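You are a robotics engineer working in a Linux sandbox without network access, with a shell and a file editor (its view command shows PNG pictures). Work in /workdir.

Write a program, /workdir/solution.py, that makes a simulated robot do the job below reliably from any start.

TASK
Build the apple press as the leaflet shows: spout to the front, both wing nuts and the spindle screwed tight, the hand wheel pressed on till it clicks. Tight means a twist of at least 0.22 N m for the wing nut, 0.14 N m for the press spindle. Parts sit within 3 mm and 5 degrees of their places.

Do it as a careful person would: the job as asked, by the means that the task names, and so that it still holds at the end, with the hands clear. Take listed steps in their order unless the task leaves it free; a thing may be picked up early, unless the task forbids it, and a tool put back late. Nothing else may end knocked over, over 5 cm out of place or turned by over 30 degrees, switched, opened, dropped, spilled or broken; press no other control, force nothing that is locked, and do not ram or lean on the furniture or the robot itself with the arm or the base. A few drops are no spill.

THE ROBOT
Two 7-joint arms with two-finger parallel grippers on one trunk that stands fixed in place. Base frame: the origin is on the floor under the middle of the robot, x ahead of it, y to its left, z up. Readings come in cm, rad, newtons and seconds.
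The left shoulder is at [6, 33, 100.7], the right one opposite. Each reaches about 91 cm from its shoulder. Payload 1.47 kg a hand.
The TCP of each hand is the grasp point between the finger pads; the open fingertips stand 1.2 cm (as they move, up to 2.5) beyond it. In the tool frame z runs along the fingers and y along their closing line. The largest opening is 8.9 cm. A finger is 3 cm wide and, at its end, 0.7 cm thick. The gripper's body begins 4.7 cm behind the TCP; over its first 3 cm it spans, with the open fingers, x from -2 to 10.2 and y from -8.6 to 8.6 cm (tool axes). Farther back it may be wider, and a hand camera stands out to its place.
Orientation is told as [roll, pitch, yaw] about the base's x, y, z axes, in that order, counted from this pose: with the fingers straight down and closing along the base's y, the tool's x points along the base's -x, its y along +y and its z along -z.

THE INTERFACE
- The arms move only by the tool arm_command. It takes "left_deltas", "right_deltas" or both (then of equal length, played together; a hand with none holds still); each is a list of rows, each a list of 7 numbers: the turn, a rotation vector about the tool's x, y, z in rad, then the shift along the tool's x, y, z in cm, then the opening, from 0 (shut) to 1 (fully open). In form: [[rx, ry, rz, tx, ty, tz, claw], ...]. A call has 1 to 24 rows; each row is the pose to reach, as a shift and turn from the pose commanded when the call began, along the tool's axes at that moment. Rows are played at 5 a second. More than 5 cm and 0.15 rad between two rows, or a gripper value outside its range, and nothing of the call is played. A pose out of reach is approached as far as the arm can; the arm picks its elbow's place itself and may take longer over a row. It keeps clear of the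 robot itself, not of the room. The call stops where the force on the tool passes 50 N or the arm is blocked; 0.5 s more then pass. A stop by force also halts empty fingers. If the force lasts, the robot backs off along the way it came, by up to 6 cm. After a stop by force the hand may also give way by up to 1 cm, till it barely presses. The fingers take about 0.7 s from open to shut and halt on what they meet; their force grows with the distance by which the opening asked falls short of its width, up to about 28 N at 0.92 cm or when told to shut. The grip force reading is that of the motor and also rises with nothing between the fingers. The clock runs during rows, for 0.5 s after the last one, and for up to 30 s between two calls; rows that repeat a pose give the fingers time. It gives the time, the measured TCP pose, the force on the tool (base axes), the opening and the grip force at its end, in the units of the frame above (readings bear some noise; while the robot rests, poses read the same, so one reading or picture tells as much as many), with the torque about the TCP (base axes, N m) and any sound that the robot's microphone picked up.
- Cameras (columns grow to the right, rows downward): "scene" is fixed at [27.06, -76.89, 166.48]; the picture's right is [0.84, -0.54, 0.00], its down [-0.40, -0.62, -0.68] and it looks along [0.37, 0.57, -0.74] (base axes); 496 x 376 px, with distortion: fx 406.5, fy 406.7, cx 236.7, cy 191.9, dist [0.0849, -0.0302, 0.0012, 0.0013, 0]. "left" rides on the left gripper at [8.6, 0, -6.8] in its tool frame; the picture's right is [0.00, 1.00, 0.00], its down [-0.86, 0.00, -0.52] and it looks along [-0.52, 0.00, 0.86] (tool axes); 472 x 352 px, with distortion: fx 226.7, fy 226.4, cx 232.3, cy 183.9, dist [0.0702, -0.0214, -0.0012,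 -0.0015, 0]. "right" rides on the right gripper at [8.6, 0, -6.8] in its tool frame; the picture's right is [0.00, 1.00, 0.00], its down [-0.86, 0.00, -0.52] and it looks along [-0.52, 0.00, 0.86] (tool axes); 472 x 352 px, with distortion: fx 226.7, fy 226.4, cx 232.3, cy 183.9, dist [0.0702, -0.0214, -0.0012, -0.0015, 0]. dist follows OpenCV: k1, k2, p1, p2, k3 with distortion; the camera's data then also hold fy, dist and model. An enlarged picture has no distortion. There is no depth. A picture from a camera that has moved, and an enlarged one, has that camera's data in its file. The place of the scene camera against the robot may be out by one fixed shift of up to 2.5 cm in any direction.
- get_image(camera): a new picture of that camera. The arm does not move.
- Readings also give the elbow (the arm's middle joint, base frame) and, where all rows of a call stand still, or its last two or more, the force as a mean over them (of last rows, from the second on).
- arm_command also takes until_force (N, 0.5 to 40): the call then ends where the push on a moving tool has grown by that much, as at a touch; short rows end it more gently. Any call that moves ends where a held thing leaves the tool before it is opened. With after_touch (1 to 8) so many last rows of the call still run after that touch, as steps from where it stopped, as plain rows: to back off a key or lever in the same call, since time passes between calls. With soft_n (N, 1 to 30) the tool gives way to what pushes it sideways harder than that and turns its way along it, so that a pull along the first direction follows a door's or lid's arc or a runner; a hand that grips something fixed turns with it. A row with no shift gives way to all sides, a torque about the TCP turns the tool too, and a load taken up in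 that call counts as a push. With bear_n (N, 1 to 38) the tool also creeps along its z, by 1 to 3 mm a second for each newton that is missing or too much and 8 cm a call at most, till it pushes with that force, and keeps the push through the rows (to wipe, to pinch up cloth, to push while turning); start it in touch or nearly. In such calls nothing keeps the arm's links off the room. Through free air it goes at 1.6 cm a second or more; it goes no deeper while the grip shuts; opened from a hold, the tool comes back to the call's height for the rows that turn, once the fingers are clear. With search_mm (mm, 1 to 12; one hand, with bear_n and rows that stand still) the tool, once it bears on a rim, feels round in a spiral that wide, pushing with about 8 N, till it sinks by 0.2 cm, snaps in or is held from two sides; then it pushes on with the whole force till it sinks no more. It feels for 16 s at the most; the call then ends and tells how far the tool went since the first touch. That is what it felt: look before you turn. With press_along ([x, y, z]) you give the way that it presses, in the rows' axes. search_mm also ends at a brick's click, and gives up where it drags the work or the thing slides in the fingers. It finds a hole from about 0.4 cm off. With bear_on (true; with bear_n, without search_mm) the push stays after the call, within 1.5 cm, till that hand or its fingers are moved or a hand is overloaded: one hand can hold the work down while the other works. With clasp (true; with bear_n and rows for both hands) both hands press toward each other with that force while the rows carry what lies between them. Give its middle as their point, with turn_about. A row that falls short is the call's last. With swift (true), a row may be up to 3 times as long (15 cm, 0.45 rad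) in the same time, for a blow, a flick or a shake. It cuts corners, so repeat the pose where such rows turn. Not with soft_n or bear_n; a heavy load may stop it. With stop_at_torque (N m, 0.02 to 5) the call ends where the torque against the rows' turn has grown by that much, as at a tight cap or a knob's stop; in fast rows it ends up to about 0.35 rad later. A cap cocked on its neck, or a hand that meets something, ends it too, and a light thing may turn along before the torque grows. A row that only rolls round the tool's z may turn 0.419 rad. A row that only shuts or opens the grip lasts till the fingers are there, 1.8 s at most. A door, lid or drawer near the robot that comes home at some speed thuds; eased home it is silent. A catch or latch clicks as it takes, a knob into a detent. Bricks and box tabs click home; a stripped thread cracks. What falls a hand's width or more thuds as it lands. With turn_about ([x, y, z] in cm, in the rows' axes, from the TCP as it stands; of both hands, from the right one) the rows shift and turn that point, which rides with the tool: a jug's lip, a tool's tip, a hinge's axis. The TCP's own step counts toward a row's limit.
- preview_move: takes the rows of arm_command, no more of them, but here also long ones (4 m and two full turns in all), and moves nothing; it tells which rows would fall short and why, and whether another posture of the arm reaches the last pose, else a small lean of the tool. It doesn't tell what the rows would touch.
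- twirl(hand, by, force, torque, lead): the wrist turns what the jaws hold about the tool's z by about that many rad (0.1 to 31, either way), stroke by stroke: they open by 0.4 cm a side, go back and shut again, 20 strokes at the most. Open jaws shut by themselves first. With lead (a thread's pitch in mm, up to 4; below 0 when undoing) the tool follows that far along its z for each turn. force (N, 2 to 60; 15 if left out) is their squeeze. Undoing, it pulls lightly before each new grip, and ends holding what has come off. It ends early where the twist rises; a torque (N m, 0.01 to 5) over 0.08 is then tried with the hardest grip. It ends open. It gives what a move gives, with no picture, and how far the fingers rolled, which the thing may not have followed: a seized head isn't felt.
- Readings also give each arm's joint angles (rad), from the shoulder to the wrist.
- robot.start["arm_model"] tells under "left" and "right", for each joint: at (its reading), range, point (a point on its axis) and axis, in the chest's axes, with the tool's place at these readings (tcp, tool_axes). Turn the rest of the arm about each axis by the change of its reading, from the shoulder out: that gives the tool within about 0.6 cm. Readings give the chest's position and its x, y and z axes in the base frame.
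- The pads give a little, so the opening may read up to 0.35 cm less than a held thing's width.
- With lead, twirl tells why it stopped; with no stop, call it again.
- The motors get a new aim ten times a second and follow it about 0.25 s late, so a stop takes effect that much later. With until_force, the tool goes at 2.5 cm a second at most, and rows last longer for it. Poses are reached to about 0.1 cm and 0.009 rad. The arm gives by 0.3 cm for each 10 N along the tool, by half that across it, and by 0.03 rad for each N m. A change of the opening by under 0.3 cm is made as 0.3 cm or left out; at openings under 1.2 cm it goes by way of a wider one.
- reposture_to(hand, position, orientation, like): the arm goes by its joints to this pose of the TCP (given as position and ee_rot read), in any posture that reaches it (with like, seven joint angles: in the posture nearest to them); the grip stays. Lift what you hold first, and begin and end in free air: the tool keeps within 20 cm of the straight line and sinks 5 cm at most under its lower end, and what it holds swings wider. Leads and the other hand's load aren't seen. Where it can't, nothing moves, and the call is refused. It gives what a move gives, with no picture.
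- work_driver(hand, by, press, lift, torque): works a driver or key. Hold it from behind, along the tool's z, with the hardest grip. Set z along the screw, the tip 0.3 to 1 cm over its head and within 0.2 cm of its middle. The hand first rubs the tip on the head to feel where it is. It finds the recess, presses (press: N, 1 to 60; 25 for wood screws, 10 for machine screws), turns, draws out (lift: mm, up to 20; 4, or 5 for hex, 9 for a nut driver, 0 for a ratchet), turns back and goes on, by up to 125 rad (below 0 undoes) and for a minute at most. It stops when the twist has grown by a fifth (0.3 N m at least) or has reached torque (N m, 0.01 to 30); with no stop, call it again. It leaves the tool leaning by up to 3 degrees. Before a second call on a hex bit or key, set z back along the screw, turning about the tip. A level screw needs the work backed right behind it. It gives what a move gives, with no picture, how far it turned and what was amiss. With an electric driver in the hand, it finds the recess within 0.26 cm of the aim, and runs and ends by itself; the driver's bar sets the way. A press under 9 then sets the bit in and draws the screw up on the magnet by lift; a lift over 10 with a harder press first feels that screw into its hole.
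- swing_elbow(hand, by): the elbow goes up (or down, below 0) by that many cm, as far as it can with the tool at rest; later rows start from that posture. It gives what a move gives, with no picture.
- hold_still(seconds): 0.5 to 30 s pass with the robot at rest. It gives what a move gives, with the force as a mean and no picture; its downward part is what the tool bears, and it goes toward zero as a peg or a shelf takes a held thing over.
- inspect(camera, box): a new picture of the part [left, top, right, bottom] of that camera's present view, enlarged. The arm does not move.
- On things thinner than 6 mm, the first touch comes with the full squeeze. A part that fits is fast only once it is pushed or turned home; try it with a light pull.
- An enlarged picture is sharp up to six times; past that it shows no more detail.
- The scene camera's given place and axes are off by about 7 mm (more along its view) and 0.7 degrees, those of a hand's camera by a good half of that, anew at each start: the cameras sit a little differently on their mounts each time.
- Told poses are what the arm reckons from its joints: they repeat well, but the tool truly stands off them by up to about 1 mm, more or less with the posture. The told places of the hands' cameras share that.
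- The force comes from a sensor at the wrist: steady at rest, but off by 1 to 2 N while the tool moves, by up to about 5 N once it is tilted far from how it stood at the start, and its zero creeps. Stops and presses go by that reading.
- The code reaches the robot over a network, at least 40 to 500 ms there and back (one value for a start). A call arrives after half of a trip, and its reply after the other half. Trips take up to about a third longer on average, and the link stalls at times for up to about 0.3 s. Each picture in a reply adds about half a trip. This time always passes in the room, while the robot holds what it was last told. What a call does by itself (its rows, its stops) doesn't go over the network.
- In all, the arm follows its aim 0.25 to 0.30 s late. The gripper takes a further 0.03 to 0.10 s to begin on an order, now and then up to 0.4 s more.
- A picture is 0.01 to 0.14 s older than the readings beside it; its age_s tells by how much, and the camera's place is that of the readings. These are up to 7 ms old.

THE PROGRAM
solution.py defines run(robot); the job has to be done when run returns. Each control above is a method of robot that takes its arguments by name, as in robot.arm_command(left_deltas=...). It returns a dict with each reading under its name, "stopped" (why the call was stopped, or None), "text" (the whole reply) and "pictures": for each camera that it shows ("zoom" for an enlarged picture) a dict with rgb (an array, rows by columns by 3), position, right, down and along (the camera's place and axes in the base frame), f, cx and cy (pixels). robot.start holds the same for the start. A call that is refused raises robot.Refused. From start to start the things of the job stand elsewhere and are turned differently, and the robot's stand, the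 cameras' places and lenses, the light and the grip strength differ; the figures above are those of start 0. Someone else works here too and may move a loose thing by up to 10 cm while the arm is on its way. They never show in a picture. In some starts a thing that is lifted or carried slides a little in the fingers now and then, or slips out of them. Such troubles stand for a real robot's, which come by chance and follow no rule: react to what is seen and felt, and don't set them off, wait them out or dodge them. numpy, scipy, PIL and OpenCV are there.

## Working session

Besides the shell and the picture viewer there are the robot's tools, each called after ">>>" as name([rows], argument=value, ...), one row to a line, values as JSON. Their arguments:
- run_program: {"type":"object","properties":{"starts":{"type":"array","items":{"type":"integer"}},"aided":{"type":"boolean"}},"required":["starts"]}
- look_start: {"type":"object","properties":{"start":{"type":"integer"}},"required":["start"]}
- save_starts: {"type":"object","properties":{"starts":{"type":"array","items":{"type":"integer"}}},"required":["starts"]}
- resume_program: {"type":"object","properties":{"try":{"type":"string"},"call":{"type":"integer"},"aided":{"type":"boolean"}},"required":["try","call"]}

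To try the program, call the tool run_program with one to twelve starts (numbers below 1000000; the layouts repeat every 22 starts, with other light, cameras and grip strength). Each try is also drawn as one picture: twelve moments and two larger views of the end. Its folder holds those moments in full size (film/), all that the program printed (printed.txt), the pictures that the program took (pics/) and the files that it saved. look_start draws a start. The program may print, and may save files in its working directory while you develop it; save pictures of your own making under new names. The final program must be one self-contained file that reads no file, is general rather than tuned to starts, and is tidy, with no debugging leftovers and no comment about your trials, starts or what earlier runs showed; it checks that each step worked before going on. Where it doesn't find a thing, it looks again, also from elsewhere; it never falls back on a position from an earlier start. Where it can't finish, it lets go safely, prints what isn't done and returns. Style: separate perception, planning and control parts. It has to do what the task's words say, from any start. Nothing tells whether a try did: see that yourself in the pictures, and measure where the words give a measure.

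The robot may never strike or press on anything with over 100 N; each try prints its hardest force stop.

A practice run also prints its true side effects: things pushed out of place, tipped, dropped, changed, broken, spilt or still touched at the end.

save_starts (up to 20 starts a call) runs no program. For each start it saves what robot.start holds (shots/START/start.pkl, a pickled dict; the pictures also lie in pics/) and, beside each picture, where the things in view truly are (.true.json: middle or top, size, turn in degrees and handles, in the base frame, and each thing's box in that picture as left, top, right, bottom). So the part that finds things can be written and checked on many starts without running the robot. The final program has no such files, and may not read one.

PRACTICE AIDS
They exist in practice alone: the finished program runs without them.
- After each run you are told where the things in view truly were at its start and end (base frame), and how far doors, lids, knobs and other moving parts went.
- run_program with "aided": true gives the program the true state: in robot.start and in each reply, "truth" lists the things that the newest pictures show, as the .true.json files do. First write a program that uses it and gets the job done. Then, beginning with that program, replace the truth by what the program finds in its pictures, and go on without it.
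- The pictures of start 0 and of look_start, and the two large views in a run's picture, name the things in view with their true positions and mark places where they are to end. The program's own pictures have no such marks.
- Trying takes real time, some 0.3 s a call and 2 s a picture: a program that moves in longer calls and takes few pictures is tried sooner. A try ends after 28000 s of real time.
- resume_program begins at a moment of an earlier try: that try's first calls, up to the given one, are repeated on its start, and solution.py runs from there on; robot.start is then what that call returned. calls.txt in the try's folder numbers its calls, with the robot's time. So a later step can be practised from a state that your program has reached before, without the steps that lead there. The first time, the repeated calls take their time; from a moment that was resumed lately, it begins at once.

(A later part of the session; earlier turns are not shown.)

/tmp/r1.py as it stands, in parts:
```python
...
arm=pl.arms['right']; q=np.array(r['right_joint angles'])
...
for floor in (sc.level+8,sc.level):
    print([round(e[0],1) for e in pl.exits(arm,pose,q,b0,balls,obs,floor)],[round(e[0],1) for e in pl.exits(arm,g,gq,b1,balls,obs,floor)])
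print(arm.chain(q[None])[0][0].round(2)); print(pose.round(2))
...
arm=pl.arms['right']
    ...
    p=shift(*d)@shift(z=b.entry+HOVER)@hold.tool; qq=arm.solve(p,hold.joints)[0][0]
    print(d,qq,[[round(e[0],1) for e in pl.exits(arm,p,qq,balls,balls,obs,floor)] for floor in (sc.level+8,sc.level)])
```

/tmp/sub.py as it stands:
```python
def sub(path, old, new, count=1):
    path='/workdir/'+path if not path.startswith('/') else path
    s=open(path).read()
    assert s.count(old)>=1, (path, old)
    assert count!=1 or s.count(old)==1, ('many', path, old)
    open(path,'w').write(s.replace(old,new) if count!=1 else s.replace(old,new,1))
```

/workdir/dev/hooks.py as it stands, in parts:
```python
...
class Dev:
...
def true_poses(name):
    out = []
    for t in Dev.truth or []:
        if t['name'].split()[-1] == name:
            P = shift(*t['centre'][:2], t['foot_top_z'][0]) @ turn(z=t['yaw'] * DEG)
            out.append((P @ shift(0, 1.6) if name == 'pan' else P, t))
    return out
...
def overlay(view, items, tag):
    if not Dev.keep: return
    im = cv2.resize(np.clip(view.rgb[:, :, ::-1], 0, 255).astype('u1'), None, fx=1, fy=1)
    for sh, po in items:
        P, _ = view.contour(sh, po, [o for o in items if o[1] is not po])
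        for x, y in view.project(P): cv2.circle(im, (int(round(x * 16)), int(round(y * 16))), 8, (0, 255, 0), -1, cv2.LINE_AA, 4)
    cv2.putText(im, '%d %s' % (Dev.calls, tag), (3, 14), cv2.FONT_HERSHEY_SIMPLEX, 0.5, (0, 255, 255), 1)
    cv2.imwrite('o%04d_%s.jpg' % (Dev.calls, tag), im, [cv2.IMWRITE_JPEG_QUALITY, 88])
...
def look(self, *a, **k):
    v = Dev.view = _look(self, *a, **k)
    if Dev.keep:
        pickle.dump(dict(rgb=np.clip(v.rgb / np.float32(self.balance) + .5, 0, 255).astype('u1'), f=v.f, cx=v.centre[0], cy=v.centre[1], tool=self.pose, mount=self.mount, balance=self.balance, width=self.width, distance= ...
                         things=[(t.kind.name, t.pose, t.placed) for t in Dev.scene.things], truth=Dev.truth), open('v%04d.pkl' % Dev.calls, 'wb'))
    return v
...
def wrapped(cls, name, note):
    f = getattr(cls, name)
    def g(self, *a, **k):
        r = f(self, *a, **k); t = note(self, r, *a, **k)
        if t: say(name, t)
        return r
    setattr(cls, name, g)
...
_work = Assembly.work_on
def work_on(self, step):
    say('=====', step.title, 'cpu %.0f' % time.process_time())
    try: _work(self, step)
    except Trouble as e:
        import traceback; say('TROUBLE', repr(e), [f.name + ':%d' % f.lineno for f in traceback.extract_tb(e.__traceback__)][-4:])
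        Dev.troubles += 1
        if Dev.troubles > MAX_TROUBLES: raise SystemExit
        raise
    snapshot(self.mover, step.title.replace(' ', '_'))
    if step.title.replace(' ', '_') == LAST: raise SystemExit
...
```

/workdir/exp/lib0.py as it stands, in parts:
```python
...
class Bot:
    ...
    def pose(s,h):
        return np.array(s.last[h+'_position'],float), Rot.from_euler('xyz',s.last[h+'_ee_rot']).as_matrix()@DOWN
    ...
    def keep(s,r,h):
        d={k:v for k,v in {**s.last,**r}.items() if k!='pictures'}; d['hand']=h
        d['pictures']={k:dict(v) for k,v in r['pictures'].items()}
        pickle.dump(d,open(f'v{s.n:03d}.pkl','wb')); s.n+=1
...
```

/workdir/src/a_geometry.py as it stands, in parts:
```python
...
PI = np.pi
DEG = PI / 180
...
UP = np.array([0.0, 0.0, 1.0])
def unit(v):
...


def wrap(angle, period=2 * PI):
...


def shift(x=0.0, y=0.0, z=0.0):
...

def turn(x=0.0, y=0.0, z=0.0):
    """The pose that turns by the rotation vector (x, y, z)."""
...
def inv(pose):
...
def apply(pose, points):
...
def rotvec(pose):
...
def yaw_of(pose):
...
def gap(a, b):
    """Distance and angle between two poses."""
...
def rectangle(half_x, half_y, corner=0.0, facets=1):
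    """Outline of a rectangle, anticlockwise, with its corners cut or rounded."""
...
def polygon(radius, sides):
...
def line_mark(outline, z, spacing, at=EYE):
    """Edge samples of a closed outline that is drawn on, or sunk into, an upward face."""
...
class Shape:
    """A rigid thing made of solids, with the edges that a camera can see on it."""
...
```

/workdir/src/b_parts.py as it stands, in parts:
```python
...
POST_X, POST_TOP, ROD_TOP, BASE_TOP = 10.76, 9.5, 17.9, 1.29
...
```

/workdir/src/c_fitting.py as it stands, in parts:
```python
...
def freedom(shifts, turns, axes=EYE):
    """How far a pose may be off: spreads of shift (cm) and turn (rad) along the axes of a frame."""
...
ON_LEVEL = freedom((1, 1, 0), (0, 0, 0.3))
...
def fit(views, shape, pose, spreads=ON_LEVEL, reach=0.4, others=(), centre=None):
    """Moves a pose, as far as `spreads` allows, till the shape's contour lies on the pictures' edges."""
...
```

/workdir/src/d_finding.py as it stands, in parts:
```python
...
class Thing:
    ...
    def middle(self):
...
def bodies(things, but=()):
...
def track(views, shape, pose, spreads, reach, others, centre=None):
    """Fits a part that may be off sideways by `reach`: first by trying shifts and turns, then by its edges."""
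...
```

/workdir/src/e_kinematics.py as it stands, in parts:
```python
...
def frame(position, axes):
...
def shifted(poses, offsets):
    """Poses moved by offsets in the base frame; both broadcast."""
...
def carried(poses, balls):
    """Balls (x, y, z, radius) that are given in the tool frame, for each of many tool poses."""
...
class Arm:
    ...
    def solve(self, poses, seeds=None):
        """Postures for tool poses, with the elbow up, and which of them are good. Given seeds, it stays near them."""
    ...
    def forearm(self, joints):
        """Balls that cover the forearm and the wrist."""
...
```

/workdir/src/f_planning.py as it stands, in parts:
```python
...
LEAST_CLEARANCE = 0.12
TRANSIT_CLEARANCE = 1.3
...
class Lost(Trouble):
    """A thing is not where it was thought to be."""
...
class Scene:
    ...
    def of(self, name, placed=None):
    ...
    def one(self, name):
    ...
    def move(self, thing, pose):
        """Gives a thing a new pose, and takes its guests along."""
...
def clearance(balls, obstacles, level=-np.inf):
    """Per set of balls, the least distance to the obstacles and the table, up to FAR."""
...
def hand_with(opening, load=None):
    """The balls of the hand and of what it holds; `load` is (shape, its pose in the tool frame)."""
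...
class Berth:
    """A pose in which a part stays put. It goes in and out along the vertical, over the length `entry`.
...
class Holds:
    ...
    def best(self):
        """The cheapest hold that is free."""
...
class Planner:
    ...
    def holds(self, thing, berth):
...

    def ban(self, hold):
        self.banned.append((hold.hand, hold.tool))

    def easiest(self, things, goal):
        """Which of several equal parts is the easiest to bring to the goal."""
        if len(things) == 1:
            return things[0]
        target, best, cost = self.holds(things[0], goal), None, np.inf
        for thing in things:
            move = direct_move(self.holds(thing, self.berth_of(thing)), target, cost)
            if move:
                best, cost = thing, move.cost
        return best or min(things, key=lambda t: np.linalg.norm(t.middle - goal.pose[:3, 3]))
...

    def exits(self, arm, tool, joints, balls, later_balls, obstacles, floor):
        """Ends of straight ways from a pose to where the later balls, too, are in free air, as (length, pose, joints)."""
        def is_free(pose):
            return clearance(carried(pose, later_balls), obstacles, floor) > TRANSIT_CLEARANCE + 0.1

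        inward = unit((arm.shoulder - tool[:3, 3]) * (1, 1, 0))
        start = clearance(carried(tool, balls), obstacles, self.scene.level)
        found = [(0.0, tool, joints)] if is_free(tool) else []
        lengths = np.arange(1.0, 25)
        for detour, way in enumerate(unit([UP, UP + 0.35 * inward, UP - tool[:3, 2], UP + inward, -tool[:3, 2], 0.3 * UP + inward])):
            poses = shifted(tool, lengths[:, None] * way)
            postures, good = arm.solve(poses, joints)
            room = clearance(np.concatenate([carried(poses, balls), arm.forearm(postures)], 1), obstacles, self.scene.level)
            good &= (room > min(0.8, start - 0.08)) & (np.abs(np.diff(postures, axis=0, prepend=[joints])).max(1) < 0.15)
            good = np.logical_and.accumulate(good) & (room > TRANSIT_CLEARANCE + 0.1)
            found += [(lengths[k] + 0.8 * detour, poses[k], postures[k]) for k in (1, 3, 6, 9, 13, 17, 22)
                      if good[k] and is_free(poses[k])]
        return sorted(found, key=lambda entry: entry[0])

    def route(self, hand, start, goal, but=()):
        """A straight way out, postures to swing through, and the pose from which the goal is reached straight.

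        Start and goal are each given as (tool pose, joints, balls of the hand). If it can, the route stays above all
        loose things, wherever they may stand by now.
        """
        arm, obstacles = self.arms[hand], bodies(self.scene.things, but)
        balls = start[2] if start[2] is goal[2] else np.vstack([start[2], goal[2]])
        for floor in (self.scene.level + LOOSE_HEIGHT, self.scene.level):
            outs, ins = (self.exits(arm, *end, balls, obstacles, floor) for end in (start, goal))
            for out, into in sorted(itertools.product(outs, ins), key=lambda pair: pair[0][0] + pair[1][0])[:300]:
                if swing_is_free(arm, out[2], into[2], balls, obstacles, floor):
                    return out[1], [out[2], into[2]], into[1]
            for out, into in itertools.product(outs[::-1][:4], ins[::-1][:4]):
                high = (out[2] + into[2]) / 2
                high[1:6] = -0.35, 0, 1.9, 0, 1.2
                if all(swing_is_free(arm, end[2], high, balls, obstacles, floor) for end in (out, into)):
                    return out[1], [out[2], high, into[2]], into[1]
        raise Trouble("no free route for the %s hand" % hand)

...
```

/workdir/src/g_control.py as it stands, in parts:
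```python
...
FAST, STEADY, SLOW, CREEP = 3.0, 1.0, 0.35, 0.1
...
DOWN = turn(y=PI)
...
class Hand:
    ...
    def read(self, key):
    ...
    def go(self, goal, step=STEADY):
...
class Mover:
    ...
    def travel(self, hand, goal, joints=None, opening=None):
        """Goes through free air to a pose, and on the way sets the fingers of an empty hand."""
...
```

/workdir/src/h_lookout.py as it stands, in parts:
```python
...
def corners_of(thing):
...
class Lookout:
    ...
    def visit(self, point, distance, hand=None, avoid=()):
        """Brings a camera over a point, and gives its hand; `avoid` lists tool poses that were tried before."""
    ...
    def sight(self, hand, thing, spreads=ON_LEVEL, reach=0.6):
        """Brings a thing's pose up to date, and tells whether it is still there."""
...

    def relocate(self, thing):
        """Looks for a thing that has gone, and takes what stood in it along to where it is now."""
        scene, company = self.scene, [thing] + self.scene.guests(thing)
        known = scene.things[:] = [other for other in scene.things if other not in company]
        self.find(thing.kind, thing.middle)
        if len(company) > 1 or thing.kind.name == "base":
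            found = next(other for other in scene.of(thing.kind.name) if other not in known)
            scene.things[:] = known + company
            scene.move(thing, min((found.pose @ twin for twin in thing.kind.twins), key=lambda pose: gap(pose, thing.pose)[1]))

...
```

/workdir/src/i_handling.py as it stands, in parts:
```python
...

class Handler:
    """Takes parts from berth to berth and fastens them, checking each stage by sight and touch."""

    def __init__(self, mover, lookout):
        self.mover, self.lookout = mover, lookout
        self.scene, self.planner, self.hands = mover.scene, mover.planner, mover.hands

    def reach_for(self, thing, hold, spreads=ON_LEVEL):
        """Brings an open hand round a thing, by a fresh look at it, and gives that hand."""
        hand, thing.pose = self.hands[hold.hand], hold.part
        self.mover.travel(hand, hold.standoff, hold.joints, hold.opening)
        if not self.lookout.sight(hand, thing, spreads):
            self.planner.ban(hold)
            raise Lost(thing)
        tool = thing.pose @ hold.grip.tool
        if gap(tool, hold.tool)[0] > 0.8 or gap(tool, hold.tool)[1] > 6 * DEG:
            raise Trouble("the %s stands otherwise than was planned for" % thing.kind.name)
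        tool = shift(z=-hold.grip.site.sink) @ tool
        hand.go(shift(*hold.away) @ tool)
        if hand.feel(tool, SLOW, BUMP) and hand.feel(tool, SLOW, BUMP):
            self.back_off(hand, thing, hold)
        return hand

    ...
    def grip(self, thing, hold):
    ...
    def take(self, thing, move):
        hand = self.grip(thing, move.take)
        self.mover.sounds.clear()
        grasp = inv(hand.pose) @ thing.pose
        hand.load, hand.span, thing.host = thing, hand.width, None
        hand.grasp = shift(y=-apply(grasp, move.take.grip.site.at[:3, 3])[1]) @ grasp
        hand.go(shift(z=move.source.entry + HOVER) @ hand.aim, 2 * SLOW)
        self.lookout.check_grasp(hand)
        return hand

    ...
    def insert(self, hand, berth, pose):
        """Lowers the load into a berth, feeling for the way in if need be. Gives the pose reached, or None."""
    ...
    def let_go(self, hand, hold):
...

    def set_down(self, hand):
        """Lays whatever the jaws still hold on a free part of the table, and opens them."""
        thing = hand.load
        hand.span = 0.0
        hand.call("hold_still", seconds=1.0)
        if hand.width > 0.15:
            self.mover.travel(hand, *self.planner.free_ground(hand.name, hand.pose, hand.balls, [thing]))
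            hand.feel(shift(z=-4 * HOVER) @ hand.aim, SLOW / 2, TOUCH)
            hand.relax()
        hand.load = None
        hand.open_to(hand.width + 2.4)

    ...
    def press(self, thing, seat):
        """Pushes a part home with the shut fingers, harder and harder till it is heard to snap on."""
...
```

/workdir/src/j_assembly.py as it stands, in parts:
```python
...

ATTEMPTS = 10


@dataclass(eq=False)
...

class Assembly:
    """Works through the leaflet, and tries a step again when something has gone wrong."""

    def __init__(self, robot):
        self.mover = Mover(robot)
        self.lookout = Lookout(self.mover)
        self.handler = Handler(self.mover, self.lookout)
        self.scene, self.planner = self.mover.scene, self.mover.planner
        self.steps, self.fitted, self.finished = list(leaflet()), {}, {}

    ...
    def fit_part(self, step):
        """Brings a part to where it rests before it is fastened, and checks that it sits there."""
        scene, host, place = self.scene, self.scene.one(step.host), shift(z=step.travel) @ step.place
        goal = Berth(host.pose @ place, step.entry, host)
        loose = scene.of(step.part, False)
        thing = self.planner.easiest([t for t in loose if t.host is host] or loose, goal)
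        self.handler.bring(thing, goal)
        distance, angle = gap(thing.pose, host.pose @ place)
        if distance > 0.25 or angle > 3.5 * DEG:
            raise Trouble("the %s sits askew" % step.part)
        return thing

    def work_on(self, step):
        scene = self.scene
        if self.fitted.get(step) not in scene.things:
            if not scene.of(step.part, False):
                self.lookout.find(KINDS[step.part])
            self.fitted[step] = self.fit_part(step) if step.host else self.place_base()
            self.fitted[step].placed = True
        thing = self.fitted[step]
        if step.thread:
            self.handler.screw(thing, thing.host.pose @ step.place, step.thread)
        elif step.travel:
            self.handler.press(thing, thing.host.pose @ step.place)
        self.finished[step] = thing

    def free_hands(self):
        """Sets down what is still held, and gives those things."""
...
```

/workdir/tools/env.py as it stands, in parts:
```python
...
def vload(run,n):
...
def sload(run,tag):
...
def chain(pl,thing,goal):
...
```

```bash
cd /workdir && cat tools/sub.py && python3 - <<'P'
import sys; sys.path.insert(0,'tools')
from sub import sub
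s=open('src/f_planning.py').read()
a=s.index('    def exits(self'); b=s.index('    def route(self')
s=s[:a]+'''    def exits(self, arm, end, later_balls, obstacles, floor, margins):
        """Ends of straight ways from a pose to where the later balls, too, are in free air, as (length, pose, joints).

        The ways keep the first of the margins that any of them can keep.
        """
        def is_free(pose):
            return clearance(carried(pose, later_balls), obstacles, floor) > TRANSIT_CLEARANCE + 0.1

        @functools.cache
        def course(number):
            poses = shifted(tool, lengths[:, None] * ways[number])
            postures, good = arm.solve(poses, joints)
            room = clearance(np.concatenate([carried(poses, balls), arm.forearm(postures)], 1), obstacles, self.scene.level)
            return poses, postures, np.where(good & (np.abs(np.diff(postures, axis=0, prepend=[joints])).max(1) < 0.15), room, -np.inf)

        (tool, joints, balls), lengths = end, np.arange(1.0, 25)
        inward = unit((arm.shoulder - tool[:3, 3]) * (1, 1, 0))
        ways = unit([UP, UP + 0.35 * inward, UP - tool[:3, 2], UP + inward, -tool[:3, 2], 0.3 * UP + inward]
                    + [(x, y, 1) for x, y in polygon(0.2, 8)])
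        start = clearance(carried(tool, balls), obstacles, self.scene.level)
        found = [(0.0, tool, joints)] if is_free(tool) else []
        for margin, number in itertools.product(margins, range(len(ways))):
            if found and number in (0, 6) and (number or margin != margins[0]):
                break
            poses, postures, room = course(number)
            good = np.logical_and.accumulate(room > min(margin, start - 0.08)) & (room > TRANSIT_CLEARANCE + 0.1)
            found += [(lengths[k] + 0.8 * number, poses[k], postures[k]) for k in (1, 3, 6, 9, 13, 17, 22)
                      if good[k] and is_free(poses[k])]
        return sorted(found, key=lambda entry: entry[0])

'''+s[b:]
open('src/f_planning.py','w').write(s)
sub('src/f_planning.py','''            outs, ins = (self.exits(arm, *end, balls, obstacles, floor) for end in (start, goal))
''','''            outs = self.exits(arm, start, balls, obstacles, floor, (0.8, 0.4, LEAST_CLEARANCE, -0.4))
            ins = self.exits(arm, goal, balls, obstacles, floor, (0.8, 0.4, LEAST_CLEARANCE))
''')
P
sed -i 's/pl.exits(arm,pose,q,b0,balls,obs,floor)/pl.exits(arm,(pose,q,b0),balls,obs,floor,(.8,.4,.12))[:3]/; s/pl.exits(arm,g,gq,b1,balls,obs,floor)/pl.exits(arm,(g,gq,b1),balls,obs,floor,(.8,.4,.12))[:3]/; s/pl.exits(arm,p,qq,balls,balls,obs,floor)/pl.exits(arm,(p,qq,balls),balls,obs,floor,(.8,.4,.12))[:1]/; s/round(e\[0\],1)/float(e[0])/g' /tmp/r1.py; python3 /tmp/r1.py | grep -v "^ \[\|^\[\[" | cut -c1-120 | head -14
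```

```text
def sub(path, old, new, count=1):
    path='/workdir/'+path if not path.startswith('/') else path
    s=open(path).read()
    assert s.count(old)>=1, (path, old)
    assert count!=1 or s.count(old)==1, ('many', path, old)
    open(path,'w').write(s.replace(old,new) if count!=1 else s.replace(old,new,1))
[0.0, 2.0, 2.8] [16.6, 17.4, 19.6]
[0.0, 2.0, 2.8] [13.600000000000001, 16.6, 17.4]
[ 0.128  0.742 -0.054  1.4   -0.264  1.243 -0.79 ]
--- start1
[-0.046  0.443 -0.001  2.074  0.001  0.625 -0.45 ] [ 0.432  0.696  0.     1.138 -0.     1.307  0.385] [[ 1.    0.05 -0. 
(0, 0, 0) [-0.046  0.41  -0.001  2.072  0.     0.66  -0.45 ] [[10.0], [7.0]]
(0.1, 0, 0) [-0.046  0.413 -0.001  2.068  0.     0.662 -0.45 ] [[10.0], [7.0]]
(0.2, 0, 0) [-0.046  0.415 -0.001  2.063  0.     0.663 -0.45 ] [[10.0], [7.0]]
(0, 0.2, 0) [-0.043  0.41  -0.     2.072  0.     0.66  -0.446] [[18.8], [13.600000000000001]]
(-0.1, 0, 0) [-0.046  0.407 -0.001  2.076  0.001  0.658 -0.45 ] [[10.0], [7.0]]
(0, 0, 0.1) [-0.046  0.408 -0.001  2.071  0.     0.662 -0.45 ] [[10.0], [7.0]]
(0, 0, 0) [ 0.432  0.696  0.     1.06  -0.     1.386  0.385] [[0.0], [0.0]]
(0.1, 0, 0) [ 0.432  0.701  0.     1.052 -0.     1.389  0.384] [[0.0], [0.0]]
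(0.2, 0, 0) [ 0.431  0.706  0.     1.043 -0.     1.392  0.383] [[0.0], [0.0]]
```

```bash
cd /workdir && python3 - <<'P'
import sys; sys.path.insert(0,'tools')
from sub import sub
sub('src/f_planning.py','''        for margin, number in itertools.product(margins, range(len(ways))):
            if found and number in (0, 6) and (number or margin != margins[0]):
                break
            poses, postures, room = course(number)
            good = np.logical_and.accumulate(room > min(margin, start - 0.08)) & (room > TRANSIT_CLEARANCE + 0.1)
            found += [(lengths[k] + 0.8 * number, poses[k], postures[k]) for k in (1, 3, 6, 9, 13, 17, 22)
                      if good[k] and is_free(poses[k])]
        return''','''        for margin, numbers in itertools.product(margins, (range(6), range(6, len(ways)))):
            for number in numbers:
                poses, postures, room = course(number)
                good = np.logical_and.accumulate(room > min(margin, start - 0.08)) & (room > TRANSIT_CLEARANCE + 0.1)
                found += [(lengths[k] + 0.8 * number, poses[k], postures[k]) for k in (1, 3, 6, 9, 13, 17, 22)
                          if good[k] and is_free(poses[k])]
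            if found:
                break
        return''')

# handling
sub('src/i_handling.py','''        hand, thing.pose = self.hands[hold.hand], hold.part
        self.mover.travel(hand, hold.standoff, hold.joints, hold.opening)
        if not self.lookout.sight(hand, thing, spreads):
            self.planner.ban(hold)
            raise Lost(thing)
''','''        hand, thing.pose = self.hands[hold.hand], hold.part
        with self.planner.on_trial(hold):
            self.mover.travel(hand, hold.standoff, hold.joints, hold.opening)
            if not self.lookout.sight(hand, thing, spreads):
                raise Lost(thing)
''')
sub('src/f_planning.py','''    def ban(self, hold):
        self.banned.append((hold.hand, hold.tool))
''','''    def ban(self, hold):
        self.banned.append((hold.hand, hold.tool))

    @contextlib.contextmanager
    def on_trial(self, hold):
        """Bans a hold if there is trouble with it."""
        try:
            yield
        except Trouble:
            self.ban(hold)
            raise
''')
sub('src/i_handling.py','''        grasp = inv(hand.pose) @ thing.pose
        hand.load, hand.span, thing.host = thing, hand.width, None
        hand.grasp = shift(y=-apply(grasp, move.take.grip.site.at[:3, 3])[1]) @ grasp
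''','''        hand.load, hand.grasp, hand.span, thing.host = thing, between_pads(hand, thing, move.take), hand.width, None
''')
sub('src/i_handling.py','''class Handler:
''','''def between_pads(hand, thing, hold):
    """A thing's pose in the hand, once the jaws have pushed it to their middle."""
    grasp = inv(hand.pose) @ thing.pose
    return shift(y=-apply(grasp, hold.grip.site.at[:3, 3])[1]) @ grasp


class Handler:
''')
sub('src/i_handling.py','''    def set_down(self, hand):''','''    def nudge(self, thing, hold, change):
        """Slides a part a little on its seat."""
        hand = self.grip(thing, hold)
        goal = change @ thing.pose
        hand.go(goal @ inv(between_pads(hand, thing, hold)), CREEP)
        self.let_go(hand, hold)
        self.scene.move(thing, goal)

    def set_down(self, hand):''')

sub('src/h_lookout.py','''    def relocate(self, thing):''','''    def compare(self, base, things):
        """Measures the base and the parts on it in one picture, so that their places can be compared."""
        view = self.visit(base.pose[:3, 3] + 4 * UP, 36).look(corners_of(base))
        for thing in [base] + things:
            found = track([view], thing.kind.shape, thing.pose, ON_LEVEL, 0.5, bodies(self.scene.things, [thing]))
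            if found.support > 0.5 and found.count > 60:
                self.scene.move(thing, found.pose)

    def relocate(self, thing):''')

sub('src/j_assembly.py','''    def work_on(self, step):''','''    def true_up(self):
        """Centres on the base the round parts, which have some play in their seats; the lowest comes first."""
        base = self.scene.one("base")
        things = [thing for name in CONCENTRIC for thing in self.scene.of(name, True)]
        for _ in range(5):
            self.lookout.compare(base, things)
            for thing in things:
                place = true_place(thing, base)
                distance, angle = gap(thing.pose, place)
                hold = (distance > TRUE_DISTANCE or angle > TRUE_ANGLE) and self.planner.holds(thing, Berth(thing.pose)).best()
                if hold:
                    self.handler.nudge(thing, hold, place @ inv(thing.pose))
                    break
            else:
                return

    def work_on(self, step):''')
sub('src/j_assembly.py','''class Assembly:
''','''def true_place(thing, base):
    """The nearest pose in which a round part stands in the middle of the base, and square to it if that shows."""
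    place = base.pose @ shift(z=thing.pose[2, 3] - base.pose[2, 3])
    period = 2 * PI / len(thing.kind.twins)
    twist = yaw_of(inv(place) @ thing.pose)
    return place @ turn(z=twist - wrap(twist, period) if thing.kind.spins else twist)


class Assembly:
''')
sub('src/j_assembly.py','''ATTEMPTS = 10
''','''ATTEMPTS = 10
CONCENTRIC, TRUE_DISTANCE, TRUE_ANGLE = ("pan", "disc", "hoop", "plate"), 0.15, 2 * DEG
''')
sub('src/j_assembly.py','''            self.handler.press(thing, thing.host.pose @ step.place)
''','''            self.handler.press(thing, thing.host.pose @ step.place)
        elif step.part in CONCENTRIC:
            self.true_up()
''')
sub('src/j_assembly.py','''        if distance > 0.25 or angle > 3.5 * DEG:
            raise''','''        if step.part not in CONCENTRIC and (distance > 0.25 or angle > 3.5 * DEG):
            raise''')
P
cat >> dev/hooks.py <<'P'
def rel(base, t):
    p = true_place(t, base); return '%s %s y%.1f' % (t.kind.name, np.round((inv(base.pose) @ t.pose)[:2, 3], 2), yaw_of(inv(p) @ t.pose) / DEG)
def true_rel(t):
    B, T = true_poses('base'), true_poses(t.kind.name)
    return np.round((inv(B[0][0]) @ T[0][0])[:2, 3], 2) if B and T else ''
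def note_compare(s, r, base, things):
    overlay(Dev.view, bodies(s.scene.things), 'compare')
    return '; '.join('%s true %s' % (rel(base, t), true_rel(t)) for t in things)
wrapped(Lookout, 'compare', note_compare)
wrapped(Handler, 'nudge', lambda s, r, thing, hold, change: '%s %s w%.1f' % (thing.kind.name, hold.hand, hold.grip.site.width))
P
./res.sh 029_start1 juice_pan pressing_plate
```

```text
2725 solution.pyresume 029_start1 call 167
```

>>> resume_program(try="029_start1", call=167, aided=true)

```text
start 1: the program ran to its end; ended at 2274 s after 883 calls; force stops 0; side effects: none; picture: runs/030_start1/film.png
truly, at the start (base frame, cm): apple press base middle [70.2, -14.6, 82.9], turned -85.0 degrees; juice pan middle [79.8, 10.2, 75.2], turned -93.0 degrees; basket disc middle [80.9, -37.3, 75.6], turned -90.0 degrees; basket stave middle [53.1, 19.1, 78.3], turned -86.0 degrees; basket stave middle [53.4, 14.5, 78.3], turned -86.0 degrees; basket stave middle [53.7, 10.0, 78.3], turned -86.0 degrees; basket stave middle [54.0, 5.4, 78.3], turned -86.0 degrees; basket stave middle [59.5, 19.5, 78.3], turned -86.0 degrees; basket stave middle [59.8, 15.0, 78.3], turned -86.0 degrees; basket stave middle [60.1, 10.4, 78.3], turned -86.0 degrees; basket stave middle [60.4, 5.8, 78.3], turned -86.0 degrees; basket hoop middle [85.3, -56.8, 74.8], turned -99.0 degrees; pressing plate middle [69.7, 30.7, 77.1], turned -158.0 degrees; cross beam middle [55.7, -15.0, 75.6], turned -92.0 degrees; brass spacer middle [65.3, -35.0, 76.0], turned -145.0 degrees; brass spacer middle [86.8, -23.5, 76.0], turned 39.0 degrees
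truly, at the end (base frame, cm): apple press base middle [66.2, -16.4, 82.9], turned -89.0 degrees; juice pan middle [64.6, -16.6, 76.5], turned -89.0 degrees; basket disc middle [66.2, -16.5, 77.3], turned -89.0 degrees; basket stave middle [62.8, -20.0, 80.0], turned 136.0 degrees; basket stave middle [71.1, -16.4, 80.0], turned -89.0 degrees; basket stave middle [61.3, -16.6, 80.0], turned -89.0 degrees; basket stave middle [69.6, -13.0, 80.0], turned 136.0 degrees; basket stave middle [66.1, -11.6, 80.0], turned -179.0 degrees; basket stave middle [66.3, -21.4, 80.0], turned -179.0 degrees; basket stave middle [69.7, -19.9, 80.0], turned -134.0 degrees; basket stave middle [62.7, -13.1, 80.0], turned -134.0 degrees; basket hoop middle [87.2, 16.8, 74.8], turned -59.0 degrees; pressing plate middle [69.7, 30.7, 77.1], turned -158.0 degrees; cross beam middle [53.9, -64.2, 75.6], turned 90.0 degrees; brass spacer middle [65.3, -35.0, 76.0], turned -145.0 degrees; brass spacer middle [86.8, -23.5, 76.0], turned 39.0 degrees
basket hoop: the disc did not take the hoop
basket hoop: no free route for the right hand
basket hoop: a disc is missing
basket disc: a disc is missing
basket disc: a disc is missing
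basket disc: a disc is missing
basket disc: a disc is missing
basket disc: a disc is missing
undone ['basket disc'] cpu 72
```

```bash
cd /workdir; ls runs | tail -2; W=220 ./lg 030 | grep "compare\|nudge\|TROUBLE\|END\|stopped in row.*force on"; python3 tools/trace.py 030
```

```text
029_start3
030_start1
[192] compare pan [-0.2 0.35] y0.6 true [0.04 0.4]; disc [-0.25 0.43] y0.4 true [-0.08 0.4]
[201] nudge disc right w3.2
[204] compare pan [-0.02 0.03] y0.5 true [0.12 -0.01]; disc [0.02 -0.03] y0.0 true [0.2 -0.01]
[396] TROUBLE Lost('the disc did not take the hoop') ['fit_part:2463', 'bring:2304', 'carry:2298', 'put:2289']
[608] TROUBLE Trouble('a disc is missing') ['work_on:2686', 'work_on:2489', 'find:2096']
[696] TROUBLE Trouble('a disc is missing') ['work_on:2686', 'work_on:2489', 'find:2096']
[784] TROUBLE Trouble('a disc is missing') ['work_on:2686', 'work_on:2489', 'find:2096']
[872] TROUBLE Trouble('a disc is missing') ['work_on:2686', 'work_on:2489', 'find:2096']
[960] TROUBLE Trouble('a disc is missing') ['work_on:2686', 'work_on:2489', 'find:2096']
[1050] TROUBLE Trouble('a disc is missing') ['work_on:2686', 'work_on:2489', 'find:2096']
[1050] END SystemExit() ['run:2720', 'go_on:2530', 'attempt:2515', 'work_on:2690']
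0174 pan 0.03 0.30 y0.0
0189 pan 0.04 0.40 y0.0; disc -0.08 0.40 y0.0
0204 pan 0.12 -0.01 y0.0; disc 0.20 -0.01 y0.0
0278 disc 0.10 -0.01 y0.0
0339 disc 0.11 0.09 y0.0
0363 disc 0.10 -0.01 y0.0
0390 pan 0.22 -0.01 y1.0; disc 0.20 -0.01 y0.0
0408 pan 0.17 -0.00 y0.0; disc 0.10 -0.00 y0.0
```

```bash
cd /workdir && W=190 ./lg 030 190 205 | grep -v SNAP; W=190 ./lg 030 360 440 | grep -v SNAP | cut -c1-190 | head -60; cd runs/030_start1; ls o0192* o0204* o03[6-9]* o040*
```

```text
[192] compare pan [-0.2 0.35] y0.6 true [0.04 0.4]; disc [-0.25 0.43] y0.4 true [-0.08 0.4]
[195] refit disc sup 0.89 n434 [-0.163 -0.082 0.] [0. 0. 0.01] err [0.04 0.07 -0.03] yaw 0.1 
[201] nudge disc right w3.2
[204] compare pan [-0.02 0.03] y0.5 true [0.12 -0.01]; disc [0.02 -0.03] y0.0 true [0.2 -0.01]
[204] ===== stave 1 cpu 7
[204] routable stave c0.1 right w0.8 t0>0 [53.52 14.63 74.56] y-86.4 t0.0 -> [70.94 -16.21 76.27] y-87.3 t0.0 disc
[360] {'until_force': 5.0} -> stopped in row 22 (left hand): TOUCH
[360] lower stave proud -0.03 [-0.012 -0.027 -0.034] [-0.17 0.04 -0.18] [-0.3 0.2 0.9] [-0.02 -0.06 0.] err [0.03 -0.01 -0.07] yaw -0.4 
[363] refit stave sup 0.96 n101 [0.003 -0.06 0.] [-0. -0. -0.09] err [0.04 0.04 0.06] yaw -0.3 
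[363] fit_part misfit [0.003 -0.06 -0.] [-0. 0. -0.09]
[363] ===== basket hoop cpu 42
[363] routable hoop c9.4 right w1.6 t45>45 [85.75 -56.8 73.96] y81.5 t0.0 -> [65.98 -16.49 82.41] y-177.2 t0.0 disc
[371] refit hoop sup 0.52 n359 [-0.351 0.035 0.] [-0. -0. -0.1] err [0.1 0.04 -0.03] yaw 0.4 
[376] grasp hoop sup 0.89 n330 tool-frame [0.111 -0.001 -0.155] [-0.01 0.5 0.] w 1.6 err [0.07 0.15 0.16] yaw 0.4 
[383] grasp hoop sup 0.87 n330 tool-frame [-0.02 0.001 0.013] [0. -0.17 0.02] w 1.6 err [0.01 0.04 0.08] yaw 0.6 (true tilt 1)
[384] refit disc sup 0.59 n154 [0.026 0.064 0.001] [-0. -0. 0.02] err [0.1 0.07 0.02] yaw -0.2 
[386] {'until_force': 5.0} -> stopped in row 3 (right hand): TOUCH
[387] {'until_force': 5.0} -> stopped in row 4 (right hand): TOUCH
[387] lower hoop proud 2.13 [0.044 -0.057 2.128] [0.11 -0.23 -0.12] [2.1 -2.5 0.3] [0. 0.12 0.12] err [0.04 0.01 0.05] yaw -0.3 
[388] {'bear_n': 8.0, 'search_mm': 3, 'press_along': [-0.6999226373802253, 0.0012531905927812097, 0.7142175657291321]} -> the right tool went since the first touch: [-0.44, -0.43, -0.45]
[388] seek [66.21 -16.9 84.15] y179.1 t0.6[8.1 -2.4 5.3] [-0.1 0.19 0.18]
[390] grasp hoop sup 0.88 n329 tool-frame [-0.029 -0.005 0.018] [0. -0.23 -0.05] w 1.6 err [0.04 0. 0.07] yaw 0.3 
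[391] refit disc sup 0.62 n159 [-0.067 -0.068 0.] [0. -0. -0.23] err [0.04 0.1 0.02] yaw 0.6 
[393] {'until_force': 5.0} -> stopped in row 2 (right hand): TOUCH
[394] {'until_force': 5.0} -> stopped in row 3 (right hand): TOUCH
[394] lower hoop proud 2.03 [-0.157 -0.138 2.032] [0.03 0.18 -0.05] [-0.5 -1.5 -0.1] [-0.04 0. 0.05] err [-0.02 0.07 0.06] yaw 0.5 (true tilt 1)
[395] {'bear_n': 8.0, 'search_mm': 3, 'press_along': [-0.7028157825471677, 0.001812349670164895, 0.7113695883233169]} -> the right tool went since the first touch: [-0.36, -0.6, -0.57] | sto
[395] seek [65.95 -17.23 83.82] y179.9 t0.6[0.8 -1.4 0.2] [0.05 0. 0.08]
[396] TROUBLE Lost('the disc did not take the hoop') ['fit_part:2463', 'bring:2304', 'carry:2298', 'put:2289']
[401] {} -> the right forearm leant on something, up to 11 N
[402] {'until_force': 5.0} -> the right forearm leant on something, up to 19 N | stopped in row 14 (right hand): TOUCH
[403] {} -> the right forearm leant on something, up to 7 N
[405] {} -> the right forearm leant on something, up to 21 N
[408] refit base sup 0.53 n680 [0.301 0.132 0.] [0. 0. -1.48] err [0.18 0.11 0.02] yaw 0.2 
[410] refit disc sup 0.51 n226 [0.158 -0.035 0.] [-0. 0. 0.11] err [0.19 0.1 0.02] yaw 0.2 
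[410] sight NOT SEEN disc
[413] refit disc sup 0.55 n250 [0.059 -0.03 0.] [-0. -0. 0.03] err [0.09 0.11 0.02] yaw 0.1 
[413] sight NOT SEEN disc
[415] look_near disc False
[418] look_near disc False
o0192_compare.jpg
o0204_compare.jpg
o0363_fit_stave.jpg
o0371_fit_hoop.jpg
o0376_held_hoop.jpg
o0383_held_hoop.jpg
o0384_fit_disc.jpg
o0390_held_hoop.jpg
o0391_fit_disc.jpg
o0408_fit_base.jpg
```

```bash
cd /workdir && ./fl 030 385 387; ./fl 030 399 405; python3 tools/mont.py v/m.jpg 3 0.9 runs/030_start1/o0192_compare.jpg runs/030_start1/o0204_compare.jpg runs/030_start1/o0383_held_hoop.jpg runs/030_start1/o0384_fit_disc.jpg runs/030_start1/o0408_fit_base.jpg runs/030_start1/o0410_fit_disc.jpg; cat > /tmp/r2.py <<'P'
exec(open('tools/env.py').read())
import re
pl,sc=sload('030_start1','stave_8')
def at(n):
    l=[l for l in open('runs/030_start1/full.txt') if l.startswith('[%d]'%n)][0]
    p,r=re.findall(r'\[([^\[\]]*)\]',l.split('->')[1])[:2]
    return frame(eval(p),Rotation.from_euler('xyz',eval(r)).as_matrix().T)@DOWN
arm=pl.arms['right']; base=sc.one('base')
T=at(387); b=carried(T,hand_with(1.6)); d=base.kind.shape.distance(apply(inv(base.pose),b[:,:3]))-b[:,3]
for k in np.argsort(d)[:4]: print(hand_with(1.6)[k],d[k])
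print('rod in tool',apply(inv(T)@base.pose,[(x,0,z) for x in(-POST_X,POST_X) for z in(9.5,13,17.9)]))
for n in(401,402):
    q,g=arm.solve(at(n)); f=arm.forearm(q)[0]; print(q,g,(base.kind.shape.distance(apply(inv(base.pose),f[:,:3]))-f[:,3]).round(1)); print(arm.chain(q)[1][0].round(1).tolist(), f[:,:3].round(1).tolist())
print(apply(base.pose,[(x,0,17.9) for x in(-POST_X,POST_X)]))
P
python3 /tmp/r2.py
```

```text
[385] t1027.1 r n6 [0. 0.003 -0.001 -0.727 0.034 0.831 0. ] -> [66.46 -25.42 87.38] [0.004 0.772 -1.518] w1.6 F[-1.3 -1.7 4.8] T[-0.13 0.0 0.0] g27.9
[386] t1028.6 r n24 [0. -0. -0. -1.689 0.003 1.831 0. ] -> [66.47 -25.41 87.39] [0.005 0.775 -1.52] w1.6 F[0.9 -1.6 0.7] T[-0.07 0.08 0.1] g28.5
[387] t1030.2 r n24 [0. -0. -0. -1.689 0.003 1.831 0. ] -> [66.46 -25.41 87.39] [0.004 0.777 -1.52] w1.6 F[2.1 -2.5 0.3] T[0.0 0.12 0.12] g28.1
[399] t1083.5 r n24 [-0.633 -0.182 0.693 16.075 15.651 23.427 0. ] -> [81.67 1.67 92.72] [0.067 0.604 -2.471] w1.6 F[0.5 -0.6 -0.9] T[0.01 0.16 0.08] g28.1
[400] t1086.0 r n8 [-0.032 0.158 0.117 4.894 -9.204 1.314 0. ] -> [80.03 11.94 93.93] [0.014 0.77 -2.605] w1.6 F[0.5 -0.6 -0.6] T[-0.03 0.18 0.1] g27.9
[401] t1090.1 r n16 [-0. -0. -0. -9.746 -0.09 10.05 0. ] -> [79.89 12.06 79.84] [0.012 0.766 -2.614] w1.6 F[0.4 -0.4 -0.8] T[-0.04 0.15 0.08] g28.0
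[402] t1093.8 r n24 [0. 0. 0. -2.625 -0.024 2.707 0. ] -> [79.86 12.3 78.09] [0.01 0.766 -2.608] w1.6 F[0.5 -0.2 -0.2] T[-0.01 0.12 0.07] g27.2
[403] t1095.6 r n3 [0.003 -0.004 -0.004 0.053 -0.302 0.053 0. ] -> [79.64 12.53 78.07] [0.014 0.757 -2.599] w1.6 F[0.4 -0.5 -0.9] T[-0.01 0.15 0.09] g28.3
[404] t1097.4 r n3 [0. 0. 0. 0. 0. 0. 0.45] -> [79.65 12.51 78.07] [0.014 0.759 -2.599] w4.04 F[0.3 -0.5 0.2] T[0.04 0.06 0.08] g0.1
[405] t1106.0 r n24 [-0.139 -0.174 0.237 18.593 15.884 -44.526 1. ] -> [72.69 -9.52 123.25] [-0.035 0.583 -2.899] w8.88 F[0.5 -0.4 0.1] T[0.04 0.08 0.06] g0.0
[ 1.2    0.615 -5.7    1.   ] 0.19815293785944643
[ 1.2   -0.615 -5.7    1.   ] 0.23586508797826022
[-1.55   0.8   -1.191  0.   ] 0.41385896943647765
[-1.55   0.8   -0.571  0.   ] 0.43714282468002513
rod in tool [[11.337  0.055 16.649]
 [13.791  0.065 14.153]
 [17.227  0.079 10.659]
 [-4.007  0.026  1.56 ]
 [-1.553  0.036 -0.935]
 [ 1.883  0.05  -4.429]]
[[ 0.559  1.409 -0.027  0.611 -0.033  0.357  0.069]] [ True] [ 1.1  4.4  9.6 15.  20.6]
[[6.0, -33.0, 100.7], [6.0, -33.0, 100.7], [30.5, -17.7, 105.4], [31.3, -17.3, 100.2], [60.5, 0.5, 92.4], [60.5, 0.5, 92.4], [70.8, 7.0, 90.6]] [[60.5, 0.5, 92.4], [55.9, -2.3, 95.0], [51.2, -5.1, 97.6], [46.6, -7.9, 100.2], [42.0, -10.7, 102.8]]
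[[ 0.557  1.525 -0.018  0.445 -0.031  0.406  0.057]] [False] [ 1.2  4.1  9.1 14.3 19.9]
[[6.0, -33.0, 100.7], [6.0, -33.0, 100.7], [30.8, -17.5, 102.0], [31.1, -17.5, 96.8], [60.5, 0.6, 90.6], [60.5, 0.6, 90.6], [70.8, 7.1, 88.9]] [[60.5, 0.6, 90.6], [55.8, -2.2, 92.9], [51.1, -5.1, 95.3], [46.4, -8.0, 97.6], [41.6, -10.9, 99.9]]
[[ 65.579  -5.673  91.868]
 [ 66.582 -27.169  91.868]]
```

View /workdir/v/m.jpg

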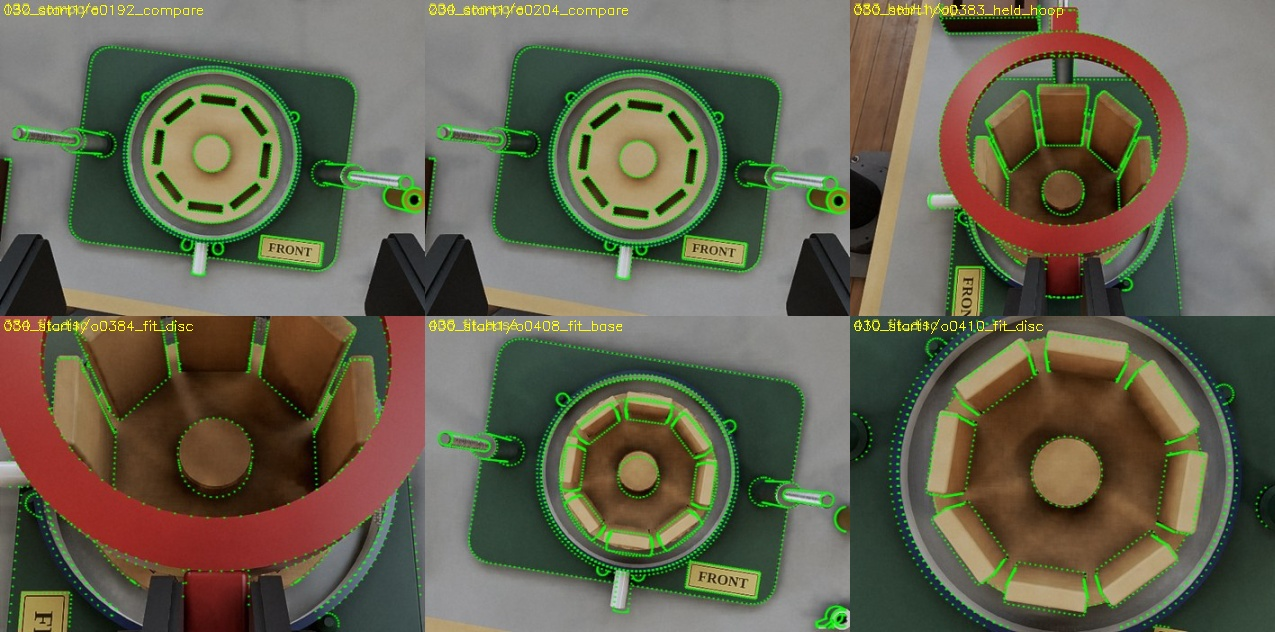

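```bash
cd /workdir && cat > /tmp/r3.py <<'P'
exec(open('tools/env.py').read())
import copy
for run,n in(('030',192),('030',204),('030',408)):
    v=vload(run,n); T={t.kind.name:t for t in v.things if t.kind.name in('base','pan','disc')}
    base=T['base']; S=base.kind.shape.solids
    tb=[t for t in v.d['truth'] if t['name'].endswith('base')][0]; P=shift(*tb['centre'][:2],base.pose[2,3])@turn(z=tb['yaw']*DEG)
    oth=bodies(v.things,[base]); print(n,'eye',apply(inv(P),v.eye),'level',base.pose[2,3])
    parts={'all':base.kind.shape,'plate':Shape(S,0.4,drawn=S[:1]),'studs':Shape(S,0.1,drawn=[S[4],S[5],S[9],S[10]]),'posts':Shape(S,0.3,drawn=[S[2],S[7]]),'rods':Shape(S,0.3,drawn=[S[3],S[8]]),
           'label':Shape(S,.3,[line_mark(rectangle(3.0, 1.13), BASE_TOP, 0.2, shift(8.54, -7.84))],drawn=[])}
    f0=track([v],base.kind.shape,base.pose,ON_LEVEL,0.5,oth)
    for k,s in parts.items():
        f=fit([v],s,f0.pose,freedom((1,1,0),(0,0,0.3 if k in('all','plate') else 0)),0.2,oth); print('  ',k,(inv(P)@f.pose)[:2,3],'%.2f %.2f %d'%(yaw_of(inv(P)@f.pose)/DEG,f.support,f.count))
    f=fit([v],base.kind.shape,f0.pose,freedom((1,1,1),(0.02,0.02,0.3)),0.2,oth); print('   6dof',(inv(P)@f.pose)[:3,3],rotvec(inv(P)@f.pose)/DEG,f.support)
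    for k in('pan','disc'):
        f=track([v],T[k].kind.shape,T[k].pose,ON_LEVEL,0.5,bodies(v.things,[T[k]])); print('  ',k,(inv(P)@f.pose)[:2,3],'%.2f'%f.support,[t['centre'] for t in v.d['truth'] if t['name'].endswith(k)],tb['centre'])
P
python3 /tmp/r3.py
```

```text
192 eye [-0.021  0.059 40.239] level 73.96835578761927
   all [-0.134  0.214] -0.04 0.48 677
   plate [-0.131  0.215] -0.20 0.55 211
   studs [-0.21   0.093] -0.06 0.28 138
   posts [-0.119  0.18 ] -0.06 0.41 146
   rods [-0.069  0.15 ] -0.06 0.63 184
   label [-0.108  0.219] -0.06 0.97 82
   6dof [-0.159  0.253  0.161] [ 0.424  0.128 -0.155] 0.6763119937342669
   pan [-0.17   0.534] 0.75 [[64.7, -16.5, 76.5]] [65.9, -16.4, 82.9]
   disc [-0.216  0.613] 0.99 [[66.3, -16.3, 77.3]] [65.9, -16.4, 82.9]
204 eye [-0.023  0.055 40.229] level 73.96835578761927
   all [-0.099  0.208] -0.10 0.49 680
   plate [-0.095  0.21 ] -0.23 0.55 211
   studs [-0.153  0.115] -0.12 0.20 145
   posts [-0.097  0.174] -0.12 0.44 146
   rods [-0.041  0.145] -0.12 0.63 184
   label [-0.066  0.214] -0.12 0.97 82
   6dof [-0.125  0.247  0.159] [ 0.416  0.097 -0.204] 0.6865596890505524
   pan [0.013 0.206] 0.79 [[64.3, -16.6, 76.5]] [65.9, -16.4, 82.9]
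   disc [0.05  0.148] 0.99 [[65.9, -16.6, 77.3]] [65.9, -16.4, 82.9]
408 eye [-0.035 -0.182 50.982] level 73.96835578761927
   all [-0.109  0.184] 0.19 0.53 680
   plate [-0.117  0.195] 0.19 0.73 213
   studs [-0.144  0.135] 0.19 0.16 139
   posts [-0.156  0.157] 0.19 0.47 146
   rods [-0.135  0.111] 0.19 0.55 183
   label [-0.066  0.183] 0.19 0.98 82
   6dof [-0.121  0.214  0.145] [0.396 0.069 0.08 ] 0.6923954430480884
   pan [0.025 0.201] 0.84 [[64.6, -16.6, 76.5]] [66.2, -16.4, 82.9]
   disc [-0.001  0.217] 0.66 [[66.2, -16.5, 77.3]] [66.2, -16.4, 82.9]
```

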